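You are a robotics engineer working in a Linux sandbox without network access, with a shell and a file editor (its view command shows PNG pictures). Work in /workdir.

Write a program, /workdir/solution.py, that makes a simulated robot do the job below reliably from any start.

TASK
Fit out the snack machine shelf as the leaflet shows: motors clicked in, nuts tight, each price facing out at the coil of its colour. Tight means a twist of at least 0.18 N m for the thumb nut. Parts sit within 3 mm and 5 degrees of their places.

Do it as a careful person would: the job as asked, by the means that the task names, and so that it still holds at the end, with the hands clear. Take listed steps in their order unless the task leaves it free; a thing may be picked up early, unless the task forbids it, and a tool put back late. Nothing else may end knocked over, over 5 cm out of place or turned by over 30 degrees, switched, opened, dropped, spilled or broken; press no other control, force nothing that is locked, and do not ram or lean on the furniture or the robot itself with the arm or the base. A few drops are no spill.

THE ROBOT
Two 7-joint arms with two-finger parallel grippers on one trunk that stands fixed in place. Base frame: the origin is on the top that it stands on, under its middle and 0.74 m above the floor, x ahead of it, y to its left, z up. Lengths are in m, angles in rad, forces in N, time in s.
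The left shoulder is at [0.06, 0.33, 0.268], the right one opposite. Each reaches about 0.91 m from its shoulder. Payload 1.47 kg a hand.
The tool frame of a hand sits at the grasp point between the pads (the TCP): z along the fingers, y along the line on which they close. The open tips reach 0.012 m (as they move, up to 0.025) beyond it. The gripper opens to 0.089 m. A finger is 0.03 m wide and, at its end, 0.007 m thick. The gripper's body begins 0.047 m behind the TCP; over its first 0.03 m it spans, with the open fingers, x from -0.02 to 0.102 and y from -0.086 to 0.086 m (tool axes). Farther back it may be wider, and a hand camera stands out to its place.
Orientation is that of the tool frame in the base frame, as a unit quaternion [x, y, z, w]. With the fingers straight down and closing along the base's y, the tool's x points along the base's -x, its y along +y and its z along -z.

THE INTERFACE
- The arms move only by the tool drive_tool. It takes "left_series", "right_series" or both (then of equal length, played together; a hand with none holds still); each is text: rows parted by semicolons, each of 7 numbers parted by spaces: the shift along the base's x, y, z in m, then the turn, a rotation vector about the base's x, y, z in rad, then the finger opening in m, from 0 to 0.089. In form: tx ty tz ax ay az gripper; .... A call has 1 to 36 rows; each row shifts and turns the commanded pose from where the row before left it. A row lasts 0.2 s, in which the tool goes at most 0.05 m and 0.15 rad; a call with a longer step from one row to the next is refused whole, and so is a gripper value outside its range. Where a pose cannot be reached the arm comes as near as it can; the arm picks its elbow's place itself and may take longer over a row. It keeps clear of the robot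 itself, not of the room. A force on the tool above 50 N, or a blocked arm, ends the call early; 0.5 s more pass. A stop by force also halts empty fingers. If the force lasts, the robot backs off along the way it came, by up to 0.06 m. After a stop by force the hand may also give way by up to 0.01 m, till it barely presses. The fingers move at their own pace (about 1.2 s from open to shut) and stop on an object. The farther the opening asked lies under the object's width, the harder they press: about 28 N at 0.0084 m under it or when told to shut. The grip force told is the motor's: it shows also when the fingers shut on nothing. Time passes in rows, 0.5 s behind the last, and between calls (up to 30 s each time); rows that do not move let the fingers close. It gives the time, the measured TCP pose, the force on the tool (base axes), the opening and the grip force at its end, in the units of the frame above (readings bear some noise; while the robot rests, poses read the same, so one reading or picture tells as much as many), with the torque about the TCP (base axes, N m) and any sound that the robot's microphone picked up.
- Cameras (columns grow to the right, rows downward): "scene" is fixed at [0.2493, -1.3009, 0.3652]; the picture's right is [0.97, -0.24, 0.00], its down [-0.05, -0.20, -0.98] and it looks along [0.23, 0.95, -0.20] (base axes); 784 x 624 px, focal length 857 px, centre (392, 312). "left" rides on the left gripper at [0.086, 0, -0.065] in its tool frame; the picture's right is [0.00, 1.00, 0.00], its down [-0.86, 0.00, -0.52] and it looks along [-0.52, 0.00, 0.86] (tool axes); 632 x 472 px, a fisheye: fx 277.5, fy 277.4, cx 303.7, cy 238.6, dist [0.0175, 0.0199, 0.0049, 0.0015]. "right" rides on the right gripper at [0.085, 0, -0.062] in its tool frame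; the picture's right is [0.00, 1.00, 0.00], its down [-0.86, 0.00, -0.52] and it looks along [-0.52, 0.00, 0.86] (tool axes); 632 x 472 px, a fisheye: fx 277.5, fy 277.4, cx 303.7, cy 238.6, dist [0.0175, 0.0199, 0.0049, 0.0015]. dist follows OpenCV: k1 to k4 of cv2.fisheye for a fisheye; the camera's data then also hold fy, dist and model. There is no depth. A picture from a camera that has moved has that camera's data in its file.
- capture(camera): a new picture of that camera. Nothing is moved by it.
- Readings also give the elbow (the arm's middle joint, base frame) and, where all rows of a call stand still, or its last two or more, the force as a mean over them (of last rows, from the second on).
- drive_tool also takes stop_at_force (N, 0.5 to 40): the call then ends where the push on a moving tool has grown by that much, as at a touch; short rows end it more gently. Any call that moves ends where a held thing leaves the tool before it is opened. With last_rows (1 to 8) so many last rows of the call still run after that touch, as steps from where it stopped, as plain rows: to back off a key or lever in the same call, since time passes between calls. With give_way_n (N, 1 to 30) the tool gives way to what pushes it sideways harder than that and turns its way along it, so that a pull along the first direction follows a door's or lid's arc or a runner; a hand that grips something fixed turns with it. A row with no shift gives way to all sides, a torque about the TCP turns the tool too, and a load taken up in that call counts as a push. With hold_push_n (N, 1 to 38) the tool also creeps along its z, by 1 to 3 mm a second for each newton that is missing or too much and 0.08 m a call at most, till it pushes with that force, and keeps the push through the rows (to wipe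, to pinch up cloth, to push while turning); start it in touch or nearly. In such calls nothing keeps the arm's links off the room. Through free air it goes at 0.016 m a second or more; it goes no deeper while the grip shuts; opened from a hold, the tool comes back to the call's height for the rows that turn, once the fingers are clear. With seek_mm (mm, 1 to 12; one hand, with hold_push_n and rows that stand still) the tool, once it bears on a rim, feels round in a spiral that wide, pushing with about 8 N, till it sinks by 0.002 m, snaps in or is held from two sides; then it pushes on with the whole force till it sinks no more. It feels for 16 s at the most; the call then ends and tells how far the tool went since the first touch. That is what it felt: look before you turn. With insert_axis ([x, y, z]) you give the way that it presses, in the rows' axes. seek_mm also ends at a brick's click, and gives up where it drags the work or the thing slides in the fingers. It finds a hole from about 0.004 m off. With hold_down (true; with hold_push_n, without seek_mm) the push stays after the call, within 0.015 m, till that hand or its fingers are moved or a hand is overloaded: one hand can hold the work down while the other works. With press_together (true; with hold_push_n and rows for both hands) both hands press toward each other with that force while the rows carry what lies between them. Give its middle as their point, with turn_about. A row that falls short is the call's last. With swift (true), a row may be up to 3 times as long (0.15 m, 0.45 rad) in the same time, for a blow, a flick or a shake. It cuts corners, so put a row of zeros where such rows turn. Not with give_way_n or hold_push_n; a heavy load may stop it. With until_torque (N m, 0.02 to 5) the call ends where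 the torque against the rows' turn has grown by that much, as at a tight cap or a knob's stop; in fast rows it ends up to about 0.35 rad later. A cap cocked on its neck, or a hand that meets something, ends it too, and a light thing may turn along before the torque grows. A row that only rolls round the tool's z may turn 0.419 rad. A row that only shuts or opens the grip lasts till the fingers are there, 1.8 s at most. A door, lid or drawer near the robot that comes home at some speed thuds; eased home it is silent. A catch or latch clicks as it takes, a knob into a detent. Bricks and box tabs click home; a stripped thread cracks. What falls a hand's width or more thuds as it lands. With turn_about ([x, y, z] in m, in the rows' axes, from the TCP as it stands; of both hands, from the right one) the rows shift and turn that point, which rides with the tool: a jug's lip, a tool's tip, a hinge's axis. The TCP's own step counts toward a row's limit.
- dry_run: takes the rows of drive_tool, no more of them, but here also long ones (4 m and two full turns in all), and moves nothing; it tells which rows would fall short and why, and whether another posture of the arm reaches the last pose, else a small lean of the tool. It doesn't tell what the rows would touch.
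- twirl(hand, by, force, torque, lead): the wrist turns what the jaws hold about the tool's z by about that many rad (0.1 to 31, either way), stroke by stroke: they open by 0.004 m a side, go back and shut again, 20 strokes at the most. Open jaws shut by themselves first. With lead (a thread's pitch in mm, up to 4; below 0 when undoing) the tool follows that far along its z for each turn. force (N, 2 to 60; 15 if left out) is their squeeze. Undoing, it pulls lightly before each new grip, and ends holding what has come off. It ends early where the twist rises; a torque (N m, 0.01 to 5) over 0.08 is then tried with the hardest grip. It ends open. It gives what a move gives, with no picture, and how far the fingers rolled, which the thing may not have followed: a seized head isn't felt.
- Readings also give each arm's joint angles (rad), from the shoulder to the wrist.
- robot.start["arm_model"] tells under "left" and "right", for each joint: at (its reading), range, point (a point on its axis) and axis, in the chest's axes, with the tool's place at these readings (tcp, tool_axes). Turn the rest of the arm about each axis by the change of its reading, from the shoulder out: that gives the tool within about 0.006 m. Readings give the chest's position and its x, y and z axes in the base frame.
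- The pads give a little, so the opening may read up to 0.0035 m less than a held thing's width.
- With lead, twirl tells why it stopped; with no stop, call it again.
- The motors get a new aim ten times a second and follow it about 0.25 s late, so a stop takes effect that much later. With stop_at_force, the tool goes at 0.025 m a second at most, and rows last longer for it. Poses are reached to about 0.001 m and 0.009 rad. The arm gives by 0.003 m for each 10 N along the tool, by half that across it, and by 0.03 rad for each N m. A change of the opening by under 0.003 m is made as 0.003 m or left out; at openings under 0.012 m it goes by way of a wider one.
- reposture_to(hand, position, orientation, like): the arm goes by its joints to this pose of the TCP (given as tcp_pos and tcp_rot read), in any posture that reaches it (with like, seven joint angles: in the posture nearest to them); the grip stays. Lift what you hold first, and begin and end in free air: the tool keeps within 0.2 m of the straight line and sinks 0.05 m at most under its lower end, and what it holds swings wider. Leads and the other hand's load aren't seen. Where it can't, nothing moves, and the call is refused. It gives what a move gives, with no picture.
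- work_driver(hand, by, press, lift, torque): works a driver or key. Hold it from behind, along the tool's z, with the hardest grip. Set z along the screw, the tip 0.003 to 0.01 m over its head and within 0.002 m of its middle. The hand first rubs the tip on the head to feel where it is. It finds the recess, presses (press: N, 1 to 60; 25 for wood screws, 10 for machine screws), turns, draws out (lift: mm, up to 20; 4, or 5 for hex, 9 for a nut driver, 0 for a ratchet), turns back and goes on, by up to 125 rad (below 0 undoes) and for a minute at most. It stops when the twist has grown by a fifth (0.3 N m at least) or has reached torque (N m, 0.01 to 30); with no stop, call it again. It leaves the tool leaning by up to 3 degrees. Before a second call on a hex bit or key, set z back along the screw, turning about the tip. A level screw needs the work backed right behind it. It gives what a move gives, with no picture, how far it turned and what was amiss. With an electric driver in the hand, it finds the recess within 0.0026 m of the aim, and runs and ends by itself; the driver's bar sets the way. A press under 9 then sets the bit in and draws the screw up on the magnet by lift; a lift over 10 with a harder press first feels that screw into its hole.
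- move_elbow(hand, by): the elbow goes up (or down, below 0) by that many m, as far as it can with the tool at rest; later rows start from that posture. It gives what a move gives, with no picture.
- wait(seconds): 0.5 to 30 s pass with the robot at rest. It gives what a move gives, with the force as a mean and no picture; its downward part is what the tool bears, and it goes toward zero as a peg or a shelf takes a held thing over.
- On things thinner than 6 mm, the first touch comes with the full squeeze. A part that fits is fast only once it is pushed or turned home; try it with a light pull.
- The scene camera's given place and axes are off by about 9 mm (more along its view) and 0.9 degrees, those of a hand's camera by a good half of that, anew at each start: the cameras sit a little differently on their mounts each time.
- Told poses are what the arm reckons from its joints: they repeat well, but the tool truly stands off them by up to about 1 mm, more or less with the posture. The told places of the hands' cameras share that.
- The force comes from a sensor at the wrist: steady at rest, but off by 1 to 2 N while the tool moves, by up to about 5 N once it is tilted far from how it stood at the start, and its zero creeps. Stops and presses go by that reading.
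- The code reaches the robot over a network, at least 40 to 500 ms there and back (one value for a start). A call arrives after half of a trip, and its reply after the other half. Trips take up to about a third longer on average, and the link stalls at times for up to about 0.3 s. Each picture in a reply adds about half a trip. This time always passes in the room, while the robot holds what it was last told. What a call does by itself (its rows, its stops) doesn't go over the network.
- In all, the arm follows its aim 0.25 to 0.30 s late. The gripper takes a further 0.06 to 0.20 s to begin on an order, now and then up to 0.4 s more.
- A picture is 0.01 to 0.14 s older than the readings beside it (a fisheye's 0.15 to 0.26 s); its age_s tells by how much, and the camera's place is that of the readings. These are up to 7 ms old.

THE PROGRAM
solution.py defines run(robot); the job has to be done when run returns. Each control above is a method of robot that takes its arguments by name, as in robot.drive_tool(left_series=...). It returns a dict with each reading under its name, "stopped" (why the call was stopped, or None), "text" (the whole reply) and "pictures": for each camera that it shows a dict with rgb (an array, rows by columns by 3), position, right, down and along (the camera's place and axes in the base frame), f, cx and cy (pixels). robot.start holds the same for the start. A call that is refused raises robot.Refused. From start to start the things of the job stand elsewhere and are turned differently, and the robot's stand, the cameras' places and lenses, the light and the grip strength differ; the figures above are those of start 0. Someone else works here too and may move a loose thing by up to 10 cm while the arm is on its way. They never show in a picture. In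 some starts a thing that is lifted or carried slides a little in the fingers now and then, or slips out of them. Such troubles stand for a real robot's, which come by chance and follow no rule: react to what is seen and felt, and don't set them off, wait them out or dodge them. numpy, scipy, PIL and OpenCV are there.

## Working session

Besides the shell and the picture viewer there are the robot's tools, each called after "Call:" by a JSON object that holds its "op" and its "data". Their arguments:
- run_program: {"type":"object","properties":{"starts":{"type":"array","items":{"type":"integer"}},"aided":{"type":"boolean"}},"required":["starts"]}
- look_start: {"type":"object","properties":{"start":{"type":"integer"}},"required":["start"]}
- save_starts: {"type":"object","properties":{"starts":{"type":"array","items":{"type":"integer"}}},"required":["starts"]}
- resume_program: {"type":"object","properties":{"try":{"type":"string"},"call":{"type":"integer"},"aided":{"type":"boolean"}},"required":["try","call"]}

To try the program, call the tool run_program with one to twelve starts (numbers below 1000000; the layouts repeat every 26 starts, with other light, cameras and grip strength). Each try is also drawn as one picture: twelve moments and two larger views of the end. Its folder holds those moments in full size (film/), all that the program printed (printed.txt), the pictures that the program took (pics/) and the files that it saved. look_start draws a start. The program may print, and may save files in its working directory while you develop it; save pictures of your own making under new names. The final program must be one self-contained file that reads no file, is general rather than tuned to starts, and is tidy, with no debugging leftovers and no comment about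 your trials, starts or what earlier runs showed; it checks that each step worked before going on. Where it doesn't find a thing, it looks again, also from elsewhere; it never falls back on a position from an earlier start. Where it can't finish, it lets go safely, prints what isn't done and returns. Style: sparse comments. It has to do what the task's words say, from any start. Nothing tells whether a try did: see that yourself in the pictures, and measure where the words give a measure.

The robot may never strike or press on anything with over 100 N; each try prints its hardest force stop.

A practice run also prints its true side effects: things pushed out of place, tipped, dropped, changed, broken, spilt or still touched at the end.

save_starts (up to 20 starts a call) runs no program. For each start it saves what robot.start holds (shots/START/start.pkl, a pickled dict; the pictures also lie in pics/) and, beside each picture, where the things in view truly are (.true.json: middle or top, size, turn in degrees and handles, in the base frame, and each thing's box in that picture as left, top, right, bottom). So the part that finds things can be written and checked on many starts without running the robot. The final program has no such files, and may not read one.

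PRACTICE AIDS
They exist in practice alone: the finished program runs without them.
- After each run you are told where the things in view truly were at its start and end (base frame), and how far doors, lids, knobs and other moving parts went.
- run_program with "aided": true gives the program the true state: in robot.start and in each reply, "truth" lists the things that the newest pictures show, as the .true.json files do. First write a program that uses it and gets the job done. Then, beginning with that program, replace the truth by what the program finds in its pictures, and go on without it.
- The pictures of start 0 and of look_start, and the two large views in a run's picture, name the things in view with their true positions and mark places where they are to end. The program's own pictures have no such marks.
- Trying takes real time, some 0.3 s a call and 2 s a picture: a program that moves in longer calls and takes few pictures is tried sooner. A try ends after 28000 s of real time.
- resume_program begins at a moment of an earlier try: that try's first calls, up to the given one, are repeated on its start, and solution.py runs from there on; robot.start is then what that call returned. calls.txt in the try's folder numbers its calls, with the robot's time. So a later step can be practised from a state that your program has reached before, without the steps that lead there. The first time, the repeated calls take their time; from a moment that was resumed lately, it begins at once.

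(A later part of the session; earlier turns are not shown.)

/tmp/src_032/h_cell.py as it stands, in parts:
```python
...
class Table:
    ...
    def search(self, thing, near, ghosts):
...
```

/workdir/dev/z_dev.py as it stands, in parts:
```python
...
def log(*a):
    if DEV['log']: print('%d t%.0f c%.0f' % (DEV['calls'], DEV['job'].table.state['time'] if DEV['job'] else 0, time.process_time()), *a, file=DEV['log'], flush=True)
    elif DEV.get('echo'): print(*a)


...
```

```bash
cd /workdir; awk '$1>=642' runs/032_start65/log.txt | grep -v "snap \(left\|right\)" | grep -v "  \. \(repos\|drive\) .*op [0-9.]* *$" | cut -c1-230; grep -n "F \[[^]]*\] op [0-9.]*  *stopped.*\(50 N\|above\|blocked\)" runs/032_start65/log.txt | cut -c1-250
```

```text
642 t1583 c202 ATTEMPT 10 thumb nut
642 t1583 c214 PLAN thumb nut rest pick right g18 c3.5 gape44 back85 put right g18 c40.1 gape44 back85 lift24 
645 t1598 c214 refit True thumb nut [-0.0, -0.0, 0.0] [ 0.1 -0.  -0. ] ERR [-0.0, 0.0, -0.0] yaw-76 tilt 180/180
653 t1615 c215 gauge_load  [-0.2 -0.1 -0.1] [-0.0, 0.0, 0.0] ERR [-0.0, 0.0, 0.0] yaw-76 tilt 180/180
656 t1619 c215   . drive r 8r {'stop_at_force': 3} [621.2, -266.5, 29.3] F [-0.5, -0.4, 0.5] op 24.6  stopped in row 8 (right hand): the force on the tool changed by as much as was asked; the commanded pose now l 
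656 t1622 c215 lower short 0.1 off [-0.5  0.1  0.1]
659 t1627 c215 ATTEMPT 10 thumb nut
659 t1627 c220 PLAN thumb nut rest pick right g37 c7.4 gape44 back65 put right g37 c31.5 gape44 back85 lift24 
663 t1638 c220 refit False thumb nut [0.0, 0.0, 0.0] [0. 0. 0.] ERR [0.0, -1.0, 0.0] yaw-76 tilt 180/180
663 t1638 c220 LOSE thumb nut
663 t1638 c220 SNAG in size_up something has moved
663 t1638 c220 ATTEMPT 10 thumb nut
663 t1638 c220 search thumb nut m126 l10 e0.49 c0.49 x115  ERR [1.0, 2.0, -0.0] yaw-79 tilt 180/180
669 t1648 c221 search thumb nut m259 l30 e0.46 c0.57 x279  ERR [1.0, 1.0, 0.0] yaw-84 tilt 180/180
674 t1658 c223 search thumb nut m414 l127 e0.49 c0.61 x436  ERR [1.0, 0.0, -0.0] yaw-72 tilt 180/180
678 t1665 c225 search thumb nut m567 l218 e0.50 c0.62 x589  ERR [1.0, 0.0, -0.0] yaw-71 tilt 180/180
678 t1665 c225 stands rack ERR [-0.0, -0.0, -0.0] yaw0 tilt 0/0 holder ERR [-0.0, 1.0, -0.0] yaw0 tilt 0/0
678 t1665 c230 PLAN thumb nut rest pick right g37 c6.6 gape44 back85 put right g37 c35.0 gape44 back45 lift24 
684 t1682 c230 refit True thumb nut [-0.0, 0.0, 0.0] [ 0.1  0.1 -0. ] ERR [1.0, 0.0, -0.0] yaw-71 tilt 180/180
692 t1705 c231 gauge_load  [0.1 0.1 0.1] [0.0, -0.0, -0.0] ERR [0.0, 0.0, 0.0] yaw-146 tilt 90/90
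695 t1708 c231   . drive r 9r {'stop_at_force': 3} [633.8, -247.9, 27.3] F [-0.6, -0.3, 0.8] op 24.2  stopped in row 9 (right hand): the force on the tool changed by as much as was asked; the commanded pose now l 
695 t1711 c231 lower short 0.6 off [-0.1  0.3  0.6]
698 t1716 c231 ATTEMPT 10 thumb nut
698 t1716 c240 PLAN thumb nut rest pick right g32 c7.5 gape44 back45 put right g32 c12.1 gape44 back85 lift24 
705 t1739 c241 refit False thumb nut [0.0, 0.0, 0.0] [0. 0. 0.] ERR [0.0, -1.0, 0.0] yaw89 tilt 90/90
705 t1739 c241 LOSE thumb nut
705 t1739 c241 SNAG in size_up something has moved
705 t1739 c241 ATTEMPT 10 thumb nut
705 t1739 c241 search thumb nut m98 l32 e0.47 c0.37 x98  ERR [0.0, -0.0, 0.0] yaw168 tilt 90/90
711 t1750 c242 search thumb nut m240 l41 e0.51 c0.49 x238  ERR [1.0, -0.0, 0.0] yaw-31 tilt 90/90
711 t1750 c243 stands rack ERR [-0.0, -0.0, -0.0] yaw0 tilt 0/0 holder ERR [-0.0, 0.0, -0.0] yaw0 tilt 0/0
711 t1750 c250 PLAN thumb nut rest pick right g32 c7.6 gape44 back45 put right g32 c12.0 gape44 back85 lift24 
716 t1767 c250 refit True thumb nut [-0.0, -0.0, 0.0] [-0.1 -0.1 -0. ] ERR [1.0, -0.0, 0.0] yaw-31 tilt 90/90
727 t1788 c250 gauge_load  [-0.2  0.  -0.2] [-0.0, -0.0, 0.0] ERR [0.0, 1.0, -0.0] yaw67 tilt 0/1
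730 t1791 c250   . drive r 9r {'stop_at_force': 3} [546.9, -183.5, 29.5] F [-0.1, 0.1, 0.8] op 24.2  stopped in row 9 (right hand): the force on the tool changed by as much as was asked; the commanded pose now l 
730 t1794 c250 lower short 0.6 off [ 0.2 -0.4  0.6]
734 t1802 c250 END done 10 MB 224
```

```bash
cd /workdir; grep -h "stopped" runs/032_start65/log.txt | grep -v "changed by as much" | cut -c1-260; echo; python3 - <<'E'
import glob,re,math
n=0
for lg in sorted(glob.glob('runs/0[23][0-9]_*/log.txt')):
    prev=None
    for l in open(lg):
        m=re.search(r'^(\d+) t(\d+).*\. (drive|twirl|repos) (\w) .*?\[([-\d., ]+)\] F \[([-\d., ]+)\] op ([\d.]+)(.*)',l)
        if not m: continue
        p=eval('['+m.group(5)+']')
        if m.group(3)=='twirl':
            n+=1
            d=math.hypot(p[0]-prev[0][0],p[1]-prev[0][1]); dt=int(m.group(2))-prev[1]
            if d>2.5 or float(m.group(7))>42 or dt>45 or abs(p[2]-prev[0][2])>2.5 or float(m.group(7))<30: print(lg[5:-8],m.group(1),m.group(4),p,'drift %.1f dz %.1f dt %d op %s'%(d,p[2]-prev[0][2],dt,m.group(7)),m.group(8).strip()[-70:])
        prev=(p,int(m.group(2)))
print(n)
E
```

```text
202 t442 c84   . drive r 26r {'stop_at_force': 40} [347.1, 41.4, 77.5] F [-1.4, -1.5, 5.7] op 24.6  stopped in row 13 (right hand): the force on the tool passed its limit at 67 N (the readings are from after th 
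439 t943 c117   . drive r 5r {'hold_push_n': 10, 'seek_mm': 4} [368.3, 10.9, 100.9] F [-1.0, 0.0, 0.4] op 24.2  stopped in row 5 (right hand): it sank and bears again, or is held from two sides; the commanded pose is now t stops so far: 1, the hardest at 67 N|
448 t1116 c117   . twirl r 1r  [369.2, 10.5, 99.0] F [-1.1, -0.3, 0.0] op 36.3  the twist at the wrist rose to the torque asked for stops so far: 1, the hardest at 67 N|fingers rolled: 2.077|strokes: 3|stopped: the twist at the wrist rose to the torque asked f
464 t1162 c119   . drive r 18r  [447.0, -62.6, 121.0] F [-1.1, 0.0, -0.1] op 0.0  stopped in row 15 (right hand): the held thing left the tool; the commanded pose is now the measured one 
464 t1166 c119 SNAG in bring stopped in row 15 (right hand): the held thing left the tool; the commanded pose is now the measured one

020_start4 389 r [464.2, -82.0, 104.1] drift 1.7 dz 4.7 dt 1 op 84.8 fingers rolled: 9.006|strokes: 5
020_start7 412 r [424.8, -50.4, 99.6] drift 2.1 dz -1.1 dt 1 op 56.1 fingers rolled: 9.006|strokes: 5
021_start36 367 r [265.0, -324.7, 99.5] drift 1.1 dz 0.0 dt 1 op 58.9 fingers rolled: 9.006|strokes: 5
021_start36 411 r [267.9, -251.3, 106.4] drift 0.2 dz 6.7 dt 1 op 88.0 fingers rolled: 9.006|strokes: 5
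025_start52 436 r [456.4, -64.4, 100.0] drift 0.3 dz -2.6 dt 2 op 38.0 fingers rolled: 9.006|strokes: 4
025_start52 486 r [506.7, -117.8, 104.1] drift 1.8 dz 5.5 dt 1 op 86.0 trokes: 3|stopped: the twist at the wrist rose to the torque asked for
025_start54 438 r [494.3, -189.1, 102.8] drift 0.4 dz -2.8 dt 2 op 0.0 hing fingers rolled: 3.84|strokes: 2|stopped: the grip shut on nothing
025_start63 437 r [534.8, -97.4, 107.4] drift 0.6 dz 8.2 dt 1 op 87.2 fingers rolled: 9.006|strokes: 5
025_start63 441 r [536.0, -98.3, 98.5] drift 0.4 dz -3.1 dt 2 op 37.3 fingers rolled: 9.006|strokes: 4
025_start69 508 r [291.1, -244.2, 106.8] drift 0.8 dz 7.1 dt 1 op 86.4 fingers rolled: 9.006|strokes: 4
025_start69 512 r [291.9, -243.2, 105.0] drift 1.8 dz 4.0 dt 1 op 84.8 fingers rolled: 9.006|strokes: 4
026_start71 412 r [499.0, -115.5, 110.5] drift 2.4 dz 11.0 dt 1 op 0.0 ing fingers rolled: 2.443|strokes: 2|stopped: the grip shut on nothing
026_start73 425 r [514.6, -85.3, 97.8] drift 2.8 dz -1.4 dt 1 op 38.4 fingers rolled: 9.006|strokes: 5
026_start74 483 r [509.4, -117.5, 96.3] drift 0.7 dz -2.6 dt 1 op 36.0 fingers rolled: 9.006|strokes: 4
026_start75 476 r [489.0, -50.8, 103.8] drift 2.5 dz 3.3 dt 1 op 85.2 fingers rolled: 9.006|strokes: 4
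026_start76 444 r [441.5, -326.9, 100.1] drift 2.8 dz 0.5 dt 1 op 36.9 fingers rolled: 9.006|strokes: 4
026_start77 388 r [496.4, -106.6, 105.3] drift 2.3 dz 5.5 dt 0 op 88.1 fingers rolled: 9.006|strokes: 5
026_start77 390 r [498.2, -106.1, 103.7] drift 4.0 dz -4.9 dt 1 op 37.6 fingers rolled: 9.006|strokes: 5
032_start106 399 r [482.9, -258.4, 107.3] drift 4.6 dz 8.2 dt 1 op 88.2 fingers rolled: 9.006|strokes: 5
032_start106 401 r [484.1, -259.0, 104.2] drift 1.3 dz -2.6 dt 2 op 38.0 fingers rolled: 9.006|strokes: 5
032_start106 403 r [484.5, -258.0, 99.5] drift 4.5 dz -0.2 dt 1 op 37.2 trokes: 3|stopped: the twist at the wrist rose to the torque asked for
032_start128 442 r [439.4, -254.7, 95.5] drift 0.9 dz -2.7 dt 0 op 36.7 fingers rolled: 9.006|strokes: 5
032_start128 469 r [441.8, -329.0, 97.9] drift 3.3 dz -0.4 dt 1 op 38.1 fingers rolled: 9.006|strokes: 5
032_start128 471 r [440.4, -326.4, 110.5] drift 1.8 dz 11.3 dt 2 op 0.0 ing fingers rolled: 2.967|strokes: 2|stopped: the grip shut on nothing
305
```

```bash
cd /workdir; awk '$1>=178 && $1<=225' runs/032_start65/log.txt | grep -v "snap \(left\|right\)" | cut -c1-200; grep -h "'stop_at_force': \(20\|32\|40\)" runs/032_*/log.txt | cut -c1-150
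```

```text
178 t396 c81   . drive l 1r  [349.1, -66.4, 266.7] F [1.6, 2.0, 3.7] op 64.4   
179 t398 c81   . drive l 8r  [383.8, -15.6, 324.8] F [1.6, 1.6, 3.4] op 64.4   
180 t400 c81   . drive l 1r  [383.8, -15.9, 324.7] F [1.7, 1.8, 3.5] op 64.4   
181 t401 c82   . repos l 1r  [392.8, 203.6, 331.9] F [0.7, 0.4, 2.4] op 64.4   
182 t405 c82   . repos l 1r  [311.1, 396.5, 330.3] F [0.2, -0.5, 0.5] op 64.4   
183 t406 c82   . drive l 2r  [311.1, 397.3, 329.9] F [-0.3, -0.1, 0.0] op 64.4   
184 t408 c82   . repos r 1r  [333.5, -20.7, 244.2] F [-0.6, -1.0, 0.1] op 24.2   
185 t410 c82   . repos r 1r  [345.5, 38.9, 151.6] F [-0.5, -0.2, 0.1] op 24.2   
186 t413 c82   . drive r 2r  [344.4, 39.0, 127.6] F [-0.7, -0.2, 0.0] op 24.2   
187 t414 c83   . repos l 1r  [339.0, 177.9, 233.5] F [0.8, 0.0, 4.2] op 64.4   
188 t417 c83   . drive l 2r  [339.0, 177.9, 233.5] F [1.0, -0.3, 4.3] op 88.9   
191 t420 c83   . repos l 1r  [311.3, 397.5, 330.1] F [0.0, 0.1, 0.1] op 88.9   
192 t424 c83   . drive l 2r  [311.3, 397.5, 330.0] F [-0.3, -0.1, 0.2] op 88.9   
194 t426 c84 gauge_load SIDE [-1.1 -0.1  5.3] [0.1, -1.5, -0.1] ERR [-0.0, 1.0, 0.0] yaw0 tilt 2/2
194 t426 c84 gauge_shelf 0.63 [1.1, -0.1, -0.0] r[0.0, 0.0, 0.0] view [ 0.1  0.  -0.1]
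195 t426 c84   . drive r 1r  [345.5, 38.2, 133.1] F [-0.6, -0.4, 0.1] op 24.2   
196 t429 c84   . drive r 9r {'stop_at_force': 5} [345.6, 38.3, 99.0] F [-0.5, -0.3, 0.2] op 24.2   
197 t432 c84   . drive r 12r {'stop_at_force': 5} [345.9, 38.7, 83.1] F [-0.8, 0.2, 0.4] op 24.2  stopped in row 12 (right hand): the force on the tool changed by as much as was asked; the commanded p
197 t435 c84 lower short 2.1 off [-0.1  0.3  2.1]
198 t435 c84   . drive r 13r {'stop_at_force': 20} [346.3, 39.4, 82.7] F [-0.3, -0.1, 1.9] op 24.2  stopped in row 7 (right hand): the force on the tool changed by as much as was asked; the commanded 
199 t437 c84   . drive r 1r  [346.1, 39.0, 82.8] F [0.7, 2.3, 0.0] op 24.2   
200 t438 c84   . drive r 21r {'stop_at_force': 32} [347.5, 41.2, 82.5] F [-0.9, -0.4, 2.7] op 24.2  stopped in row 10 (right hand): the force on the tool changed by as much as was asked; the commanded
201 t441 c84   . drive r 1r  [347.5, 41.3, 82.5] F [-1.2, -0.7, 4.1] op 24.2   
202 t442 c84   . drive r 26r {'stop_at_force': 40} [347.1, 41.4, 77.5] F [-1.4, -1.5, 5.7] op 24.6  stopped in row 13 (right hand): the force on the tool passed its limit at 67 N (the readings are fro
203 t446 c84   . drive r 1r  [347.1, 41.5, 77.7] F [-1.3, -1.1, 4.5] op 24.6   
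204 t447 c84   . drive r 6r  [347.3, 42.2, 131.8] F [-0.7, -0.2, -0.1] op 24.2   
205 t449 c84   . repos l 1r  [341.9, 180.1, 232.2] F [0.7, -0.3, 3.9] op 88.9   
206 t452 c84   . drive l 2r  [342.1, 180.4, 232.5] F [0.7, -0.3, 4.2] op 88.9   
209 t454 c85   . repos l 1r  [311.0, 397.7, 330.9] F [-0.1, -0.2, 0.3] op 88.9   
210 t458 c85   . drive l 2r  [311.3, 397.3, 330.5] F [-0.1, 0.1, 0.2] op 88.9   
212 t461 c86 gauge_load SIDE [-1.2 -0.8 -4.7] [0.6, 3.2, -0.0] ERR [-0.0, -0.0, -0.0] yaw-0 tilt 3/2
212 t461 c86 gauge_shelf 0.56 [-0.1, 0.1, -0.0] r[0.0, -0.0, 0.0] view [-0.  -0.  -0.1]
213 t461 c86   . drive r 1r  [343.1, 41.1, 126.9] F [-0.7, -0.4, 0.0] op 24.2   
214 t463 c86   . drive r 9r {'stop_at_force': 5} [343.4, 41.8, 92.6] F [-0.6, -0.3, 0.2] op 24.2   
215 t466 c86   . drive r 11r {'stop_at_force': 5} [342.7, 41.9, 78.1] F [-1.5, -0.1, 1.4] op 24.2  stopped in row 11 (right hand): the force on the tool changed by as much as was asked; the commanded 
215 t469 c86 lower short 1.9 off [-0.8 -0.   1.9]
216 t469 c86   . drive r 13r {'stop_at_force': 20} [343.2, 42.2, 77.9] F [-1.4, -1.1, 3.0] op 24.2  stopped in row 7 (right hand): the force on the tool changed by as much as was asked; the commanded 
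217 t472 c86   . drive r 1r  [342.9, 41.6, 77.9] F [-1.3, -0.5, 3.4] op 24.2   
218 t473 c86   . drive r 21r {'stop_at_force': 32} [343.6, 42.0, 77.7] F [-0.7, -0.4, 0.9] op 24.2  stopped in row 9 (right hand): the force on the tool changed by as much as was asked; the commanded 
219 t476 c86   . drive r 1r  [343.1, 41.5, 77.7] F [-0.6, -0.5, 2.7] op 24.2   
220 t478 c86   . drive r 26r {'stop_at_force': 40} [343.8, 40.0, 75.9] F [0.6, -2.2, 1.5] op 24.2 snap stopped in row 10 (right hand): the force on the tool changed by as much as was asked; the comman
221 t480 c86   . drive r 1r  [343.8, 40.1, 75.9] F [1.3, -3.6, 1.9] op 24.2   
222 t482 c86   . drive r 1r  [343.8, 40.0, 75.7] F [-0.5, -0.1, -0.1] op 44.5   
223 t484 c86   . drive r 7r  [341.3, 43.3, 161.2] F [-0.7, -0.4, -0.1] op 44.5   
224 t486 c86   . drive r 1r  [341.3, 43.3, 160.8] F [-0.7, -0.2, 0.0] op 50.3   
224 t487 c86 ATTEMPT 3 motor
224 t487 c90 PLAN motor rest pick left g38 c0.3 gape64 back85 put left g38 c3.0 gape64 back85 lift24 ONWARD right g0 c1.4 gape44 back85 [354.4, -59.0, 235.1] r[43.6, -13.5, -32.6]
225 t487 c91   . repos r 1r  [495.2, -170.3, 226.8] F [-0.7, -0.1, -0.1] op 50.3   
148 t287 c60   . drive r 13r {'stop_at_force': 20} [501.5, -155.2, 81.5] F [-0.7, 0.6, -1.2] op 23.9 snap stopped in row 8 (right hand): the force on 
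190 t387 c81   . drive r 13r {'stop_at_force': 20} [494.8, -226.2, 77.2] F [0.1, -0.1, 1.6] op 23.9  stopped in row 7 (right hand): the force on the t
192 t390 c81   . drive r 21r {'stop_at_force': 32} [494.3, -226.0, 75.8] F [-0.4, -0.3, 1.2] op 23.9 snap stopped in row 9 (right hand): the force on 
244 t486 c90   . drive l 13r {'stop_at_force': 20} [486.2, -293.5, 79.1] F [0.7, -0.4, 2.1] op 23.9  stopped in row 10 (left hand): the force on the t
246 t490 c90   . drive l 21r {'stop_at_force': 32} [485.8, -293.7, 79.1] F [1.2, -0.4, 2.1] op 23.9  stopped in row 15 (left hand): the force on the t
248 t494 c90   . drive l 26r {'stop_at_force': 40} [486.3, -293.4, 77.9] F [2.3, -1.6, 1.1] op 23.9 snap stopped in row 17 (left hand): the force on t
180 t356 c67   . drive r 13r {'stop_at_force': 20} [435.1, -20.3, 76.2] F [-2.1, 0.3, -1.6] op 24.0 snap stopped in row 7 (right hand): the force on t
227 t453 c79   . drive l 13r {'stop_at_force': 20} [489.0, -66.7, 78.6] F [-1.0, 0.9, 2.3] op 24.0  stopped in row 8 (left hand): the force on the too
229 t456 c79   . drive l 21r {'stop_at_force': 32} [488.6, -66.9, 76.6] F [-0.8, 0.8, 1.1] op 24.0 snap stopped in row 11 (left hand): the force on th
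275 t555 c90   . drive r 13r {'stop_at_force': 20} [545.1, -115.2, 78.0] F [-0.2, 0.0, 0.2] op 24.0  stopped in row 7 (right hand): the force on the t
277 t558 c90   . drive r 21r {'stop_at_force': 32} [544.5, -115.2, 76.0] F [-0.2, 0.5, -0.2] op 24.0 snap stopped in row 10 (right hand): the force on
189 t364 c72   . drive l 13r {'stop_at_force': 20} [442.4, -219.2, 78.2] F [-0.2, 0.5, 0.8] op 24.0  stopped in row 9 (left hand): the force on the to
191 t368 c72   . drive l 21r {'stop_at_force': 32} [441.9, -219.6, 75.3] F [-2.9, 3.0, 0.5] op 24.0 snap stopped in row 13 (left hand): the force on t
243 t466 c81   . drive l 13r {'stop_at_force': 20} [444.4, -286.0, 80.4] F [-2.8, 4.9, 1.9] op 24.0 snap stopped in row 9 (left hand): the force on th
306 t600 c103   . drive r 13r {'stop_at_force': 20} [448.4, -362.7, 77.5] F [-0.3, 0.2, 1.0] op 24.0  stopped in row 6 (right hand): the force on the 
308 t603 c103   . drive r 21r {'stop_at_force': 32} [447.6, -362.4, 75.7] F [-0.4, 0.1, 0.9] op 24.0 snap stopped in row 9 (right hand): the force on 
198 t435 c84   . drive r 13r {'stop_at_force': 20} [346.3, 39.4, 82.7] F [-0.3, -0.1, 1.9] op 24.2  stopped in row 7 (right hand): the force on the to
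200 t438 c84   . drive r 21r {'stop_at_force': 32} [347.5, 41.2, 82.5] F [-0.9, -0.4, 2.7] op 24.2  stopped in row 10 (right hand): the force on the t
202 t442 c84   . drive r 26r {'stop_at_force': 40} [347.1, 41.4, 77.5] F [-1.4, -1.5, 5.7] op 24.6  stopped in row 13 (right hand): the force on the t
216 t469 c86   . drive r 13r {'stop_at_force': 20} [343.2, 42.2, 77.9] F [-1.4, -1.1, 3.0] op 24.2  stopped in row 7 (right hand): the force on the to
218 t473 c86   . drive r 21r {'stop_at_force': 32} [343.6, 42.0, 77.7] F [-0.7, -0.4, 0.9] op 24.2  stopped in row 9 (right hand): the force on the to
220 t478 c86   . drive r 26r {'stop_at_force': 40} [343.8, 40.0, 75.9] F [0.6, -2.2, 1.5] op 24.2 snap stopped in row 10 (right hand): the force on th
273 t593 c95   . drive r 13r {'stop_at_force': 20} [397.6, -10.9, 77.6] F [-1.0, -0.1, 1.2] op 24.2  stopped in row 7 (right hand): the force on the t
275 t596 c95   . drive r 21r {'stop_at_force': 32} [396.8, -11.0, 75.7] F [-1.8, 0.7, 0.1] op 24.2 snap stopped in row 9 (right hand): the force on th
322 t699 c106   . drive l 13r {'stop_at_force': 20} [449.4, -62.4, 77.8] F [0.0, -0.3, 0.7] op 24.2 snap stopped in row 7 (left hand): the force on th
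171 t314 c76   . drive l 13r {'stop_at_force': 20} [476.6, -27.8, 76.7] F [-0.3, -0.2, 1.1] op 23.9  stopped in row 8 (left hand): the force on the to
173 t317 c76   . drive l 21r {'stop_at_force': 32} [476.1, -28.0, 75.3] F [-0.1, 0.0, 0.7] op 23.9 snap stopped in row 10 (left hand): the force on th
223 t409 c87   . drive l 13r {'stop_at_force': 20} [476.1, -101.2, 78.6] F [-0.3, -0.2, 1.3] op 23.9  stopped in row 8 (left hand): the force on the t
225 t412 c87   . drive l 21r {'stop_at_force': 32} [475.9, -101.4, 76.9] F [-0.5, -0.1, -0.9] op 23.9 snap stopped in row 10 (left hand): the force on
273 t502 c97   . drive r 13r {'stop_at_force': 20} [476.1, -172.1, 75.6] F [0.0, 0.7, -2.5] op 23.9 snap stopped in row 7 (right hand): the force on t
186 t344 c78   . drive r 13r {'stop_at_force': 20} [410.5, 22.4, 77.6] F [0.4, -0.6, 1.8] op 24.0  stopped in row 7 (right hand): the force on the too
188 t347 c78   . drive r 21r {'stop_at_force': 32} [409.9, 22.0, 75.6] F [-0.2, -0.3, 0.5] op 24.0 snap stopped in row 9 (right hand): the force on th
231 t435 c95   . drive r 13r {'stop_at_force': 20} [464.0, -26.0, 77.8] F [0.4, 0.5, 0.4] op 24.0  stopped in row 7 (right hand): the force on the too
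233 t438 c95   . drive r 21r {'stop_at_force': 32} [463.7, -26.3, 75.9] F [-0.2, -0.9, -1.8] op 24.0 snap stopped in row 9 (right hand): the force on 
277 t522 c105   . drive r 13r {'stop_at_force': 20} [518.3, -73.7, 77.1] F [0.5, 0.1, 1.2] op 24.0  stopped in row 7 (right hand): the force on the to
279 t525 c105   . drive r 21r {'stop_at_force': 32} [517.2, -74.1, 75.4] F [0.5, 0.2, 0.6] op 24.0 snap stopped in row 9 (right hand): the force on th
```

```bash
cd /workdir && wc -c src/*.py && cat src/h_cell.py
```

```text
  1667 src/a_math.py
  5289 src/b_shape.py
  2905 src/c_kin.py
 13151 src/d_parts.py
 18721 src/e_arm.py
 13713 src/f_view.py
 19052 src/g_find.py
 21823 src/h_cell.py
 14012 src/i_plan.py
  9745 src/j_act.py
  5086 src/k_job.py
125164 total


# ---------------------------------------------------------------- keeping track of the table

SURVEY = (('right', 0.36, -0.56, -38, 0.2, 0.089), ('left', 0.42, -0.02, -45, 0.5, 0.089),
          ('left', 0.16, -0.05, -75, 0.1, 0.089), ('left', 0.39, 0.12, -30, 0.1, 0.03), ('left', 0.3, 0.19, -40, -0.15, 0.089),
          ('right', 0.55, -0.52, -15, 0.5, 0.06), ('right', 0.53, -0.24, 10, 0.5, 0.03), ('right', 0.37, -0.12, 35, 0.2, 0.089))
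SURVEY_HEIGHT, OVER_LEAFLET, OVER_PARTS = 0.32, 0.27, 0.075
TOUCH_UP = np.array([0.002, 0.002, 1e-5, 1e-4, 1e-4, 0.03])
STEADY = np.array([0.0003, 0.0005, 0.0003, 0.002, 0.002, 0.002])
SLIDING = np.array([0.004, 0.0006, 0.004, 0.005, 0.12, 0.005])
DANGLING = np.array([0.002, 0.0005, 0.002, 0.03, 0.01, 0.03])
ASKEW = np.array([0.003, 0.003, 0.002, 0.03, 0.03, 0.03])


def plausible(thing):
    return (thing is not None and thing.edge_share > 0.42 and thing.extent > 40
            and (thing.kind.colour == GREY or thing.colour_share > 0.05))


def certain(thing):
    return plausible(thing) and thing.edge_share > 0.5 and thing.lead > max(30, 0.04 * thing.merit)


def clearly_better(new, old):
    return new if new.merit > old.merit + 0.02 * abs(old.merit) + 5 else old


def misfit(kind, pose, seated):
    """How far a part is shifted and turned from its seat."""
    points = [(0, 0, 0), kind.shape.middle]
    angle = min(norm(untwist(inv(seated @ twin) @ pose)[3:]) for twin in kind.twins)
    return norm(carry(pose, points) - carry(seated, points)).max(), tilt(pose, seated) if kind is NUT else angle


def tilt(A, B):
    return np.arccos(np.clip(A[2, :3] @ B[2, :3], -1, 1))


def walls_round(sides):
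    """The walls stand close behind the table and a little way off its ends."""
    facing = sides[:, :2] @ min(sides[sides[:, 0] > 0.5], key=lambda side: side[2])[:2]
    return (sides + np.where(facing > 0.7, 0.025, 0.12)[:, None] * Z)[facing > -0.7]


class Table:
    """The arms, what they have seen, and where things are taken to be."""

    def __init__(self, robot):
        self.robot, self.state = robot, dict(robot.start)
        self.arms = {name: Arm(robot, self.state, name) for name in ('left', 'right')}
        self.things = [Thing(MAST, np.eye(4))] + [arm.column for arm in self.arms.values()]
        self.parts, self.stands, self.views, self.shelf, self.stocked = [], [], [], None, False
        self.sides = self.walls = np.zeros((0, 3))
        self.floor = OVER_LEAFLET

    def other(self, arm):
        return next(a for a in self.arms.values() if a is not arm)

    def known(self, but=None):
        return [t for t in self.things if not t.lost and t is not but]

    def around(self, arm, but=None, idle_arm=True, hold=None):
        """The other arm counts as it stands, or in a planned hold, or not at all."""
        other = self.other(arm)
        clouds = [t.cloud for t in self.known(but) if t.arm is not arm and t is not arm.column]
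        q = hold.q if hold else other.joints if idle_arm else None
        if q is not None:
            clouds += [other.cloud(q), (hold or other).hand.cloud]
        floor = max(self.floor, OVER_PARTS * any(t.lost for t in self.parts))
        return Surroundings(np.vstack(clouds), arm.column.cloud, floor, self.walls, other.posts(q))

    def go(self, arm, goal, jaw=None):
        q, cost = arm.postures([goal])
        if cost[0] == np.inf:
            raise Snag('out of reach')
        arm.travel(self.around(arm), goal, q[0], jaw)

    def make_way(self, arm, postures):
        """Folds the other arm away from where this one is about to go."""
        other, stops = self.other(arm), np.array([arm.joints, *postures])
        joints = np.vstack([np.linspace(a, b, 7) for a, b in zip(stops, stops[1:])])
        sweep = np.vstack([arm.cloud(q) for q in joints])
        tree, wrists = cKDTree(np.vstack([sweep, sweep + 0.08 * Z])), cKDTree(arm.links(joints)[:, -3:].reshape(-1, 3))

        def crowding(q):
            berth = wrists.query(other.posts(q)[11:])[0].min()
            return np.exp(-tree.query(other.cloud(q))[0] / 0.025).sum() + np.exp((BERTH[1] - berth) / 0.02)

        now = crowding(other.joints)
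        if now < 0.3 or other.load:
            return
        around, parks = self.around(other), []
        for T, q, strain in self.parks(other):
            cost = crowding(q) + 0.05 * (strain + np.abs(q - other.joints).sum())
            if cost < now - 0.1 and around.hand_gap(T, 0.089) > 0.02:
                parks.append((cost, T, q))
        for _, T, q in sorted(parks, key=lambda park: park[0])[:25]:
            if other.way(around, T, q):
                return other.travel(around, T, q)

    def edge_away(self, arm):
        """Moves a hand aside that is too hemmed in to open and rise."""
        around = self.around(arm)
        around.floor = 0.0
        steps = [rise * Z for rise in RISES[:5]] + [
            far * way for far in (0.015, 0.03, 0.05) for way in BALL if way[2] >= 0 or arm.aim[2, 3] > 0.2]
        step = next((step for step in steps if around.hand_gap(moved(arm.aim, step), 0.089) > 0.002 + 0.25 * norm(step[:2])), Z)
        if step[:2].any():
            arm.feel([moved(arm.aim, step)], 8)

    def parks(self, arm):
        """Poses high up near the arm's own shoulder but not between the arms, with their joint angles and strain."""
        poses = [hanging((*(arm.chain.shoulder[:2] + radius * ring(1, 1, phase=angle / 2 / np.pi)[0]), height), angle + side)
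                 for radius, height in ((0.26, 0.33), (0.2, 0.42), (0.32, 0.44), (0.42, 0.36))
                 for angle in np.radians(range(-30, 165, 15)) * np.sign(arm.chain.shoulder[1]) for side in (-1.3, 0, 1.3)]
        room = Surroundings(np.zeros((1, 3)), np.zeros((1, 3)), 0.0, self.walls, None)
        return [(T, q, strain) for T, q, strain in zip(poses, *arm.postures(poses))
                if strain < np.inf and room.links_gap(arm.links(q))[0] > 0.008]

    def snap(self, arm):
        arm.call('wait', seconds=0.5)
        picture = self.robot.capture(camera=arm.name)['pictures'][arm.name]
        arm.camera = arm.camera or Camera(picture)
        view = View(arm.camera, picture, arm, self.other(arm).hand)
        floor = ground(view)
        develop(view, (view.scenery(self.known())[0] == 9) & within(self.sides, floor) & (norm(floor - (0.35, -0.2)) < 0.6))
        self.views = self.views[-17:] + [view]
        return view

    def look(self, point, distance=0.2, facing=np.zeros(3), arm=None, jaw=0.089, square=0.0):
        """Takes a picture of a point from a new side: if it can, from the one that facing points to or from behind."""
        seen = [unit(point - v.pose[:3, 3]) * min(1, 1.4 * distance / norm(point - v.pose[:3, 3]))
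                for v in self.views if arm in (None, v.arm)]
        busy = [a for a in self.arms.values() if a.load]
        screens = [(t.kind.shape, inv(t.pose)) for t in self.known() + [a.hand for a in busy] if t.arm is None]
        poses, merits = [], []
        for yaw, lean in itertools.product(np.arange(16) * np.pi / 8, (0.3, -0.05, -0.35, -0.65)[:3 + (norm(facing[:2]) > 0.8)]):
            T = hanging((0, 0, 0), yaw, lean)
            eye = T @ MOUNT @ turn(X, 0.15)
            ray = eye[:3, 2]
            if abs(ray @ facing) < square:
                continue
            poses.append(moved(T, point - ray * distance - eye[:3, 3]))
            hidden = any(shape.hides(carry(back, point - ray * distance), carry(back, [point - 0.06 * ray]))[0] for shape, back in screens)
            merits.append(max(-8 * ray @ facing, 6 * ray @ facing) - 10 * hidden
                          - sum(5 * (d @ d) * np.exp(-norm(unit(d) - ray) ** 2 / 0.3) for d in seen))
        options, arounds = [], {}
        for a in [arm] if arm else [a for a in self.arms.values() if not a.load]:
            arounds[a] = self.around(a, idle_arm=bool(busy))
            joints, costs = a.postures(poses, arounds[a])
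            costs += 0.15 * np.abs(joints - a.joints).max(1) + 2 * norm(a.aim[:3, 3] - point) - merits
            usable = (costs < np.inf) & (arounds[a].berth(a.links(joints)) > BERTH[1])
            options += [(costs[i], a, poses[i], joints[i]) for i in np.flatnonzero(usable)]
        options = [option for option in options if arounds[option[1]].hand_gap(option[2], 0.089) > (0.025 if busy else 0.015)]
        for _, a, T, q in sorted(options, key=lambda option: option[0])[:8]:
            if a.way(arounds[a], T, q, jaw):
                self.make_way(a, [q])
                if a.way(self.around(a), T, q, jaw):
                    a.travel(self.around(a), T, q, jaw)
                    return self.snap(a)
        if distance > 0.45:
            raise Snag('no place to look from')
        return self.look(point, distance + 0.05, facing, arm, jaw, square)

    def blind_spot(self, near):
        """The place on the table that has been seen worst, favouring those near a point."""
        grid = np.dstack(np.meshgrid(*(np.arange(a, b, 0.03) for a, b in zip(*WORK_AREA)), 0.03))
        reach = np.min([norm(grid[..., :2] - arm.chain.shoulder[:2]) for arm in self.arms.values()], axis=0)
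        need = within(self.sides, grid, 0.03) * (reach < 0.85) / (1 if near is None else 1 + (norm(grid - near) / 0.07) ** 3)
        for view in self.views:
            P = carry(inv(view.pose), grid)
            cells = view.camera.cells(view.camera.project(P))
            shown = 0.3 * ~view.camera.rim[cells] + 0.7 * (norm(P) < view.scenery(self.known())[0][cells])
            need = need * np.exp(-2 * shown * np.minimum(0.3 / norm(P), 1) ** 3)
        return grid.reshape(-1, 3)[cv2.GaussianBlur(need, (0, 0), 1.5).argmax()]

    def search(self, thing, near, ghosts):
        kind = thing.kind
        search = Search(self.views, self.known() + ghosts, self.sides, wary=self.stocked and kind is DIVIDER)
        perched = [shift(0, 0, PERCH[kind] * MM)] if kind in PERCH else []
        if not self.stocked:
            return search.lying(kind, perched + kind.rests[len(perched):])
        found = search.lying(kind, perched + kind.rests, near, self.shelf)
        if thing.haunts:
            haunting = search.best(kind, thing.haunts * 10, 2 * TOUCH_UP, LYING)
            found = haunting if not found or haunting.merit > found.merit - 0.1 * abs(found.merit) else found
        tumbled = search.tumbled(kind, near, found)
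        return tumbled if tumbled and (not found or tumbled.merit > found.merit + 0.15 * abs(found.merit) + 15) else found

    def locate(self, thing, near=None, looks=11):
        """Finds a lost thing, looking again from other sides until it is sure of it. Ghosts are what misled it."""
        kind, doubted, ghosts = thing.kind, [], []
        for attempt in range(looks + 1):
            found = self.search(thing, near if attempt < 7 else None, ghosts) if self.views else None
            if found and not plausible(found) and sum(norm(place - found.middle) < 0.025 for place in doubted) > 1:
                ghosts.append(found)
                found = self.search(thing, near, ghosts)
            if certain(found) and self.views[1:] or plausible(found) and attempt >= 3 or kind is LEAFLET and found and found.merit > 2000:
                thing.pose, thing.lost, thing.tilted = found.pose, False, found.tilted
                return
            if attempt == looks:
                raise Snag(f'cannot find the {kind.name}')
            doubted += [found.middle] if found else []
            if plausible(found) or found and found.edge_share > 0.3 and attempt % 2:
                self.look(found.middle, 0.15 + 0.5 * kind.shape.radius, found.pose[:3, np.ptp(kind.bounds, axis=1).argmin()])
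            else:
                self.look(self.blind_spot(near), 0.22)

    def follow_stands(self):
        """Touches up the poses of the rack and the holder, which a falling part may have pushed."""
        for stand in self.stands:
            views = [view for view in self.views[-4:] if norm(stand.middle - view.pose[:3, 3]) < 0.33]
            if views:
                search = Search(views, self.known(stand), self.sides)
                starts = [t.pose @ turn(Z, half) @ shift(*-place) for t in self.parts if t.kind in PERCH and t.seat is None
                          and tilt(t.pose, stand.pose) < 0.1 and (t.kind is DIVIDER) == (stand.kind is RACK)
                          for place in SLOTS[stand.kind] for half in (0, np.pi)]
                starts = [planar(*T[:2, 3], heading(T)) for T in [stand.pose] * 20 + starts]
                found = search.near(stand.kind, starts, np.array([0.008, 0.008, 0, 0, 0, 0.08]), LYING)
                if found.edge_share > 0.35:
                    stand.pose = clearly_better(found, search.judge(stand.kind, stand.pose, TOUCH_UP / 3)).pose

    def lose(self, thing, *views):
        thing.lost, thing.seat, thing.checked, self.views = True, None, False, list(views)

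    def refit(self, thing, view):
        """Touches up the pose of a thing at rest from one view; tells whether it is still about there."""
        spread = TOUCH_UP + thing.tilted * np.array([0, 0, 0.001, 0.02, 0.02, 0])
        search = Search([view], self.known(thing), self.sides)
        found = search.near(thing.kind, [thing.pose], spread, spread / 5)
        if thing.kind in (COVER, *TAGS.values()):
            found = search.slide(found, found.pose[:3, 0], (-7.5, 7.5), spread / 5)
        if plausible(found):
            thing.pose = found.pose
        return plausible(found)

    def audit(self, view, but=None):
        """Marks the loose parts as lost that are not where this view should show them."""
        for thing in self.parts:
            if thing is not but and thing.seat is None and thing.arm is None and not thing.lost \
                    and norm(thing.middle - view.pose[:3, 3]) < 0.3:
                found = Search([view], self.known(thing), self.sides).judge(thing.kind, thing.pose, TOUCH_UP / 3)
                if found.extent > 150 and found.edge_share < 0.25:
                    self.lose(thing, view)

    def gauge_load(self, view, side=None):
        """Measures how the held part sits in the fingers. Its own hand's camera sees a thin part edge on."""
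        arm, thing = view.arm, view.arm.load
        kind, down = thing.kind, -arm.pose[2, :3]
        search = Search([view, side] if side else [view], self.known(thing), self.sides, arm)
        kept, sagged = search.judge(kind, thing.pose, STEADY), [moved(thing.pose, sag * down) for sag in np.linspace(0, 0.009, 10)]
        if side or kind not in (DIVIDER, NUT):
            kept = clearly_better(search.slide(kept, down, (-1.5, 12), STEADY), kept)
        if kind in COILS.values():
            dips = [search.judge(kind, turn(X, dip) @ T, DANGLING, (5, 4, 3, 2, 1.5)) for T in sagged[::3] for dip in np.linspace(-0.07, 0.07, 5)]
            kept = clearly_better(search.slide(max(dips, key=lambda t: t.merit), X, (-4.5, 4.5), DANGLING), kept)
        elif side or kind not in (*THIN, NUT):
            freedom = np.maximum(SLIDING / 6, STEADY)
            found = search.near(kind, [kept.pose] * 3 + sagged, SLIDING, freedom)
            kept = clearly_better(search.slide(found, X, (-4.5, 4.5), freedom), kept)
        thing.pose = kept.pose

    def side_view(self, arm):
        """What the other arm sees of this one's load, if it can get there."""
        thing, self.views = arm.load, []
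        try:
            view = self.look(carry(thing.placed, thing.kind.shape.middle), 0.18 + 0.3 * thing.kind.shape.radius,
                             arm.pose[:3, 1], square=0.42)
        except Snag as snag:
            print(f'No side view: {snag}')
            view = None
        else:
            self.line_up(view)
        self.make_way(arm, [arm.joints])
        return view

    def line_up(self, view):
        fit([sight(self.shelf, view, self.known())], {}, (4, 3, 2, 1.5), [view])

    def gauge_shelf(self, view):
        """Touches up the pose of the shelf, and with it those of the parts in it."""
        for slack in (0, 0.005, 0.03):
            if slack:
                others = [t for t in self.known(self.shelf) if t.seat is None]
                self.shelf.pose = Search([view], others, self.sides).near(
                    SHELF, [self.shelf.pose] * 60, np.array([slack, slack, 0, 0, 0, 5 * slack]), TOUCH_UP).pose
                self.seat_parts()
            sighting = sight(self.shelf, view, self.known())
            fit([sighting], {self.shelf: TOUCH_UP / 3}, (4, 3, 2, 1.5), [view])
            self.seat_parts()
            borne, length = sighting.support()
            if borne > 0.33 * length:
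                return
        self.lose(self.shelf, view)
        raise Snag('the shelf has moved')

    def follow_shelf(self):
        seated = [t for t in self.parts if t.seat is not None]
        for attempt in range(4):
            self.look(self.shelf.pose[:3, 3], 0.28)
            found = Search(self.views, [t for t in self.known() if t not in seated], self.sides).near(
                SHELF, [self.shelf.pose] * 200, np.array([0.05, 0.05, 0, 0, 0, 0.2]), LYING)
            if attempt and found.edge_share > 0.3:
                self.shelf.pose, self.shelf.lost = found.pose, False
                return self.gauge_shelf(self.views[-1])
        raise Snag('cannot find the shelf')

    def seat_parts(self):
        for thing in self.parts:
            if thing.seat is not None:
                thing.pose = self.shelf.pose @ thing.seat

    def inspect(self, thing):
        """Measures where a fitted part is, from the present views."""
        kind, search = thing.kind, Search(self.views, self.known(thing), self.sides)
        if kind not in THIN:
            return search.near(kind, [thing.pose] * 5, ASKEW, ASKEW / 4)
        found = search.best(kind, [thing.pose] * 5, ASKEW, ASKEW / 4)
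        return search.slide(found, found.pose[:3, int(kind is DIVIDER)], (-6, 6), ASKEW / 4)

    def verify(self, thing, view=None):
        """Checks from up to three sides that a fitted part sits in its seat; if not, it counts as loose again."""
        kind, self.views = thing.kind, [view] if view and thing.kind not in THIN else []
        facing = {DIVIDER: X, **dict.fromkeys(TAGS.values(), -Y)}.get(kind, np.zeros(3))
        for count in (1, 2, 3):
            if len(self.views) < count:
                self.look(thing.middle, 0.16 + 0.4 * kind.shape.radius, thing.pose[:3, :3] @ facing)
            (self.gauge_shelf if count == 1 else self.line_up)(self.views[-1])
            found = self.inspect(thing)
            off, angle = misfit(kind, found.pose, thing.pose)
            if plausible(found) and off < 0.0022 + 0.0003 * min(thing.refits, 2) and (angle < 0.06 or kind is NUT):
                thing.checked = True
                return
        thing.refits += 1
        if plausible(found):
            thing.seat, thing.pose, thing.tilted = None, found.pose, True
        else:
            self.lose(thing, *self.views)
        raise Snag('it is not in its seat')

    def add(self, kind, pose=None):
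        thing = Thing(kind, np.eye(4) if pose is None else pose)
        if pose is None:
            self.locate(thing)
        self.things.append(thing)
        return thing

    def calibrate(self, reaches, views=()):
        """Fits the shelf and the cameras' mounts together; tells how much of the shelf's edges then shows."""
        sightings = [sight(self.shelf, view, self.known()) for view in self.views]
        fit(sightings + [finger_sighting(view) for view in self.views], {self.shelf: LYING}, reaches, views,
            [arm.camera for arm in self.arms.values()])
        borne, length = np.sum([s.support() for s in sightings], axis=0)
        return borne / (length + 1)

    def survey(self):
        for arm in self.arms.values():
            arm.glide(moved(arm.aim, (0, 0, max(SURVEY_HEIGHT - arm.aim[2, 3], 0))))
        for name, x, y, yaw, lean, jaw in SURVEY:
            self.go(self.arms[name], hanging((x, y, SURVEY_HEIGHT), np.radians(yaw), lean), jaw)
            self.snap(self.arms[name])

    def find_shelf(self):
        for attempt in range(4):
            for arm in self.arms.values():
                centre_on_fingers(arm.camera, [view for view in self.views if view.arm is arm])
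            self.sides = table_sides(self.views, np.array([arm.chain.shoulder[:2] for arm in self.arms.values()]))
            self.walls = walls_round(self.sides)
            self.shelf = Search(self.views, self.known(), self.sides).lying(SHELF, SHELF.rests)
            if self.shelf and self.calibrate((6, 5, 4, 3, 2)) > 0.42:
                break
            self.look(self.shelf.middle if self.shelf and attempt % 2 == 0 else self.blind_spot(None), 0.4)
        else:
            raise Snag('cannot find the shelf')
        self.things.append(self.shelf)
        self.add(LEAFLET)
        self.floor = OVER_PARTS
        for name, jaw in itertools.product(('right', 'left'), (0.089, 0.045, 0.014)):
            self.look(self.shelf.pose[:3, 3], 0.23, Z, self.arms[name], jaw)
        self.calibrate((4, 3, 2, 1.5, 1.5), self.views)
        for arm in self.arms.values():
            arm.camera.doubt = 0.0015

    def take_stock(self):
        self.parts = [self.add(kind) for kind in (*COILS.values(), MOTOR, MOTOR, MOTOR, *TAGS.values(), COVER, NUT, NUT)]
        tags = [t for t in self.parts if t.kind in TAGS.values()]
        holder = self.add(HOLDER, planar(*np.median([t.middle[:2] for t in tags], axis=0), heading(tags[0].pose)))
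        rack = self.add(FULL_RACK)
        rack.kind, self.stands = RACK, [rack, holder]
        self.parts += [self.add(DIVIDER, rack.pose @ shift(*place)) for place in SLOTS[RACK]]
        for view in self.views:
            view.layers.clear()
        self.stocked, self.floor = True, 0.0
```

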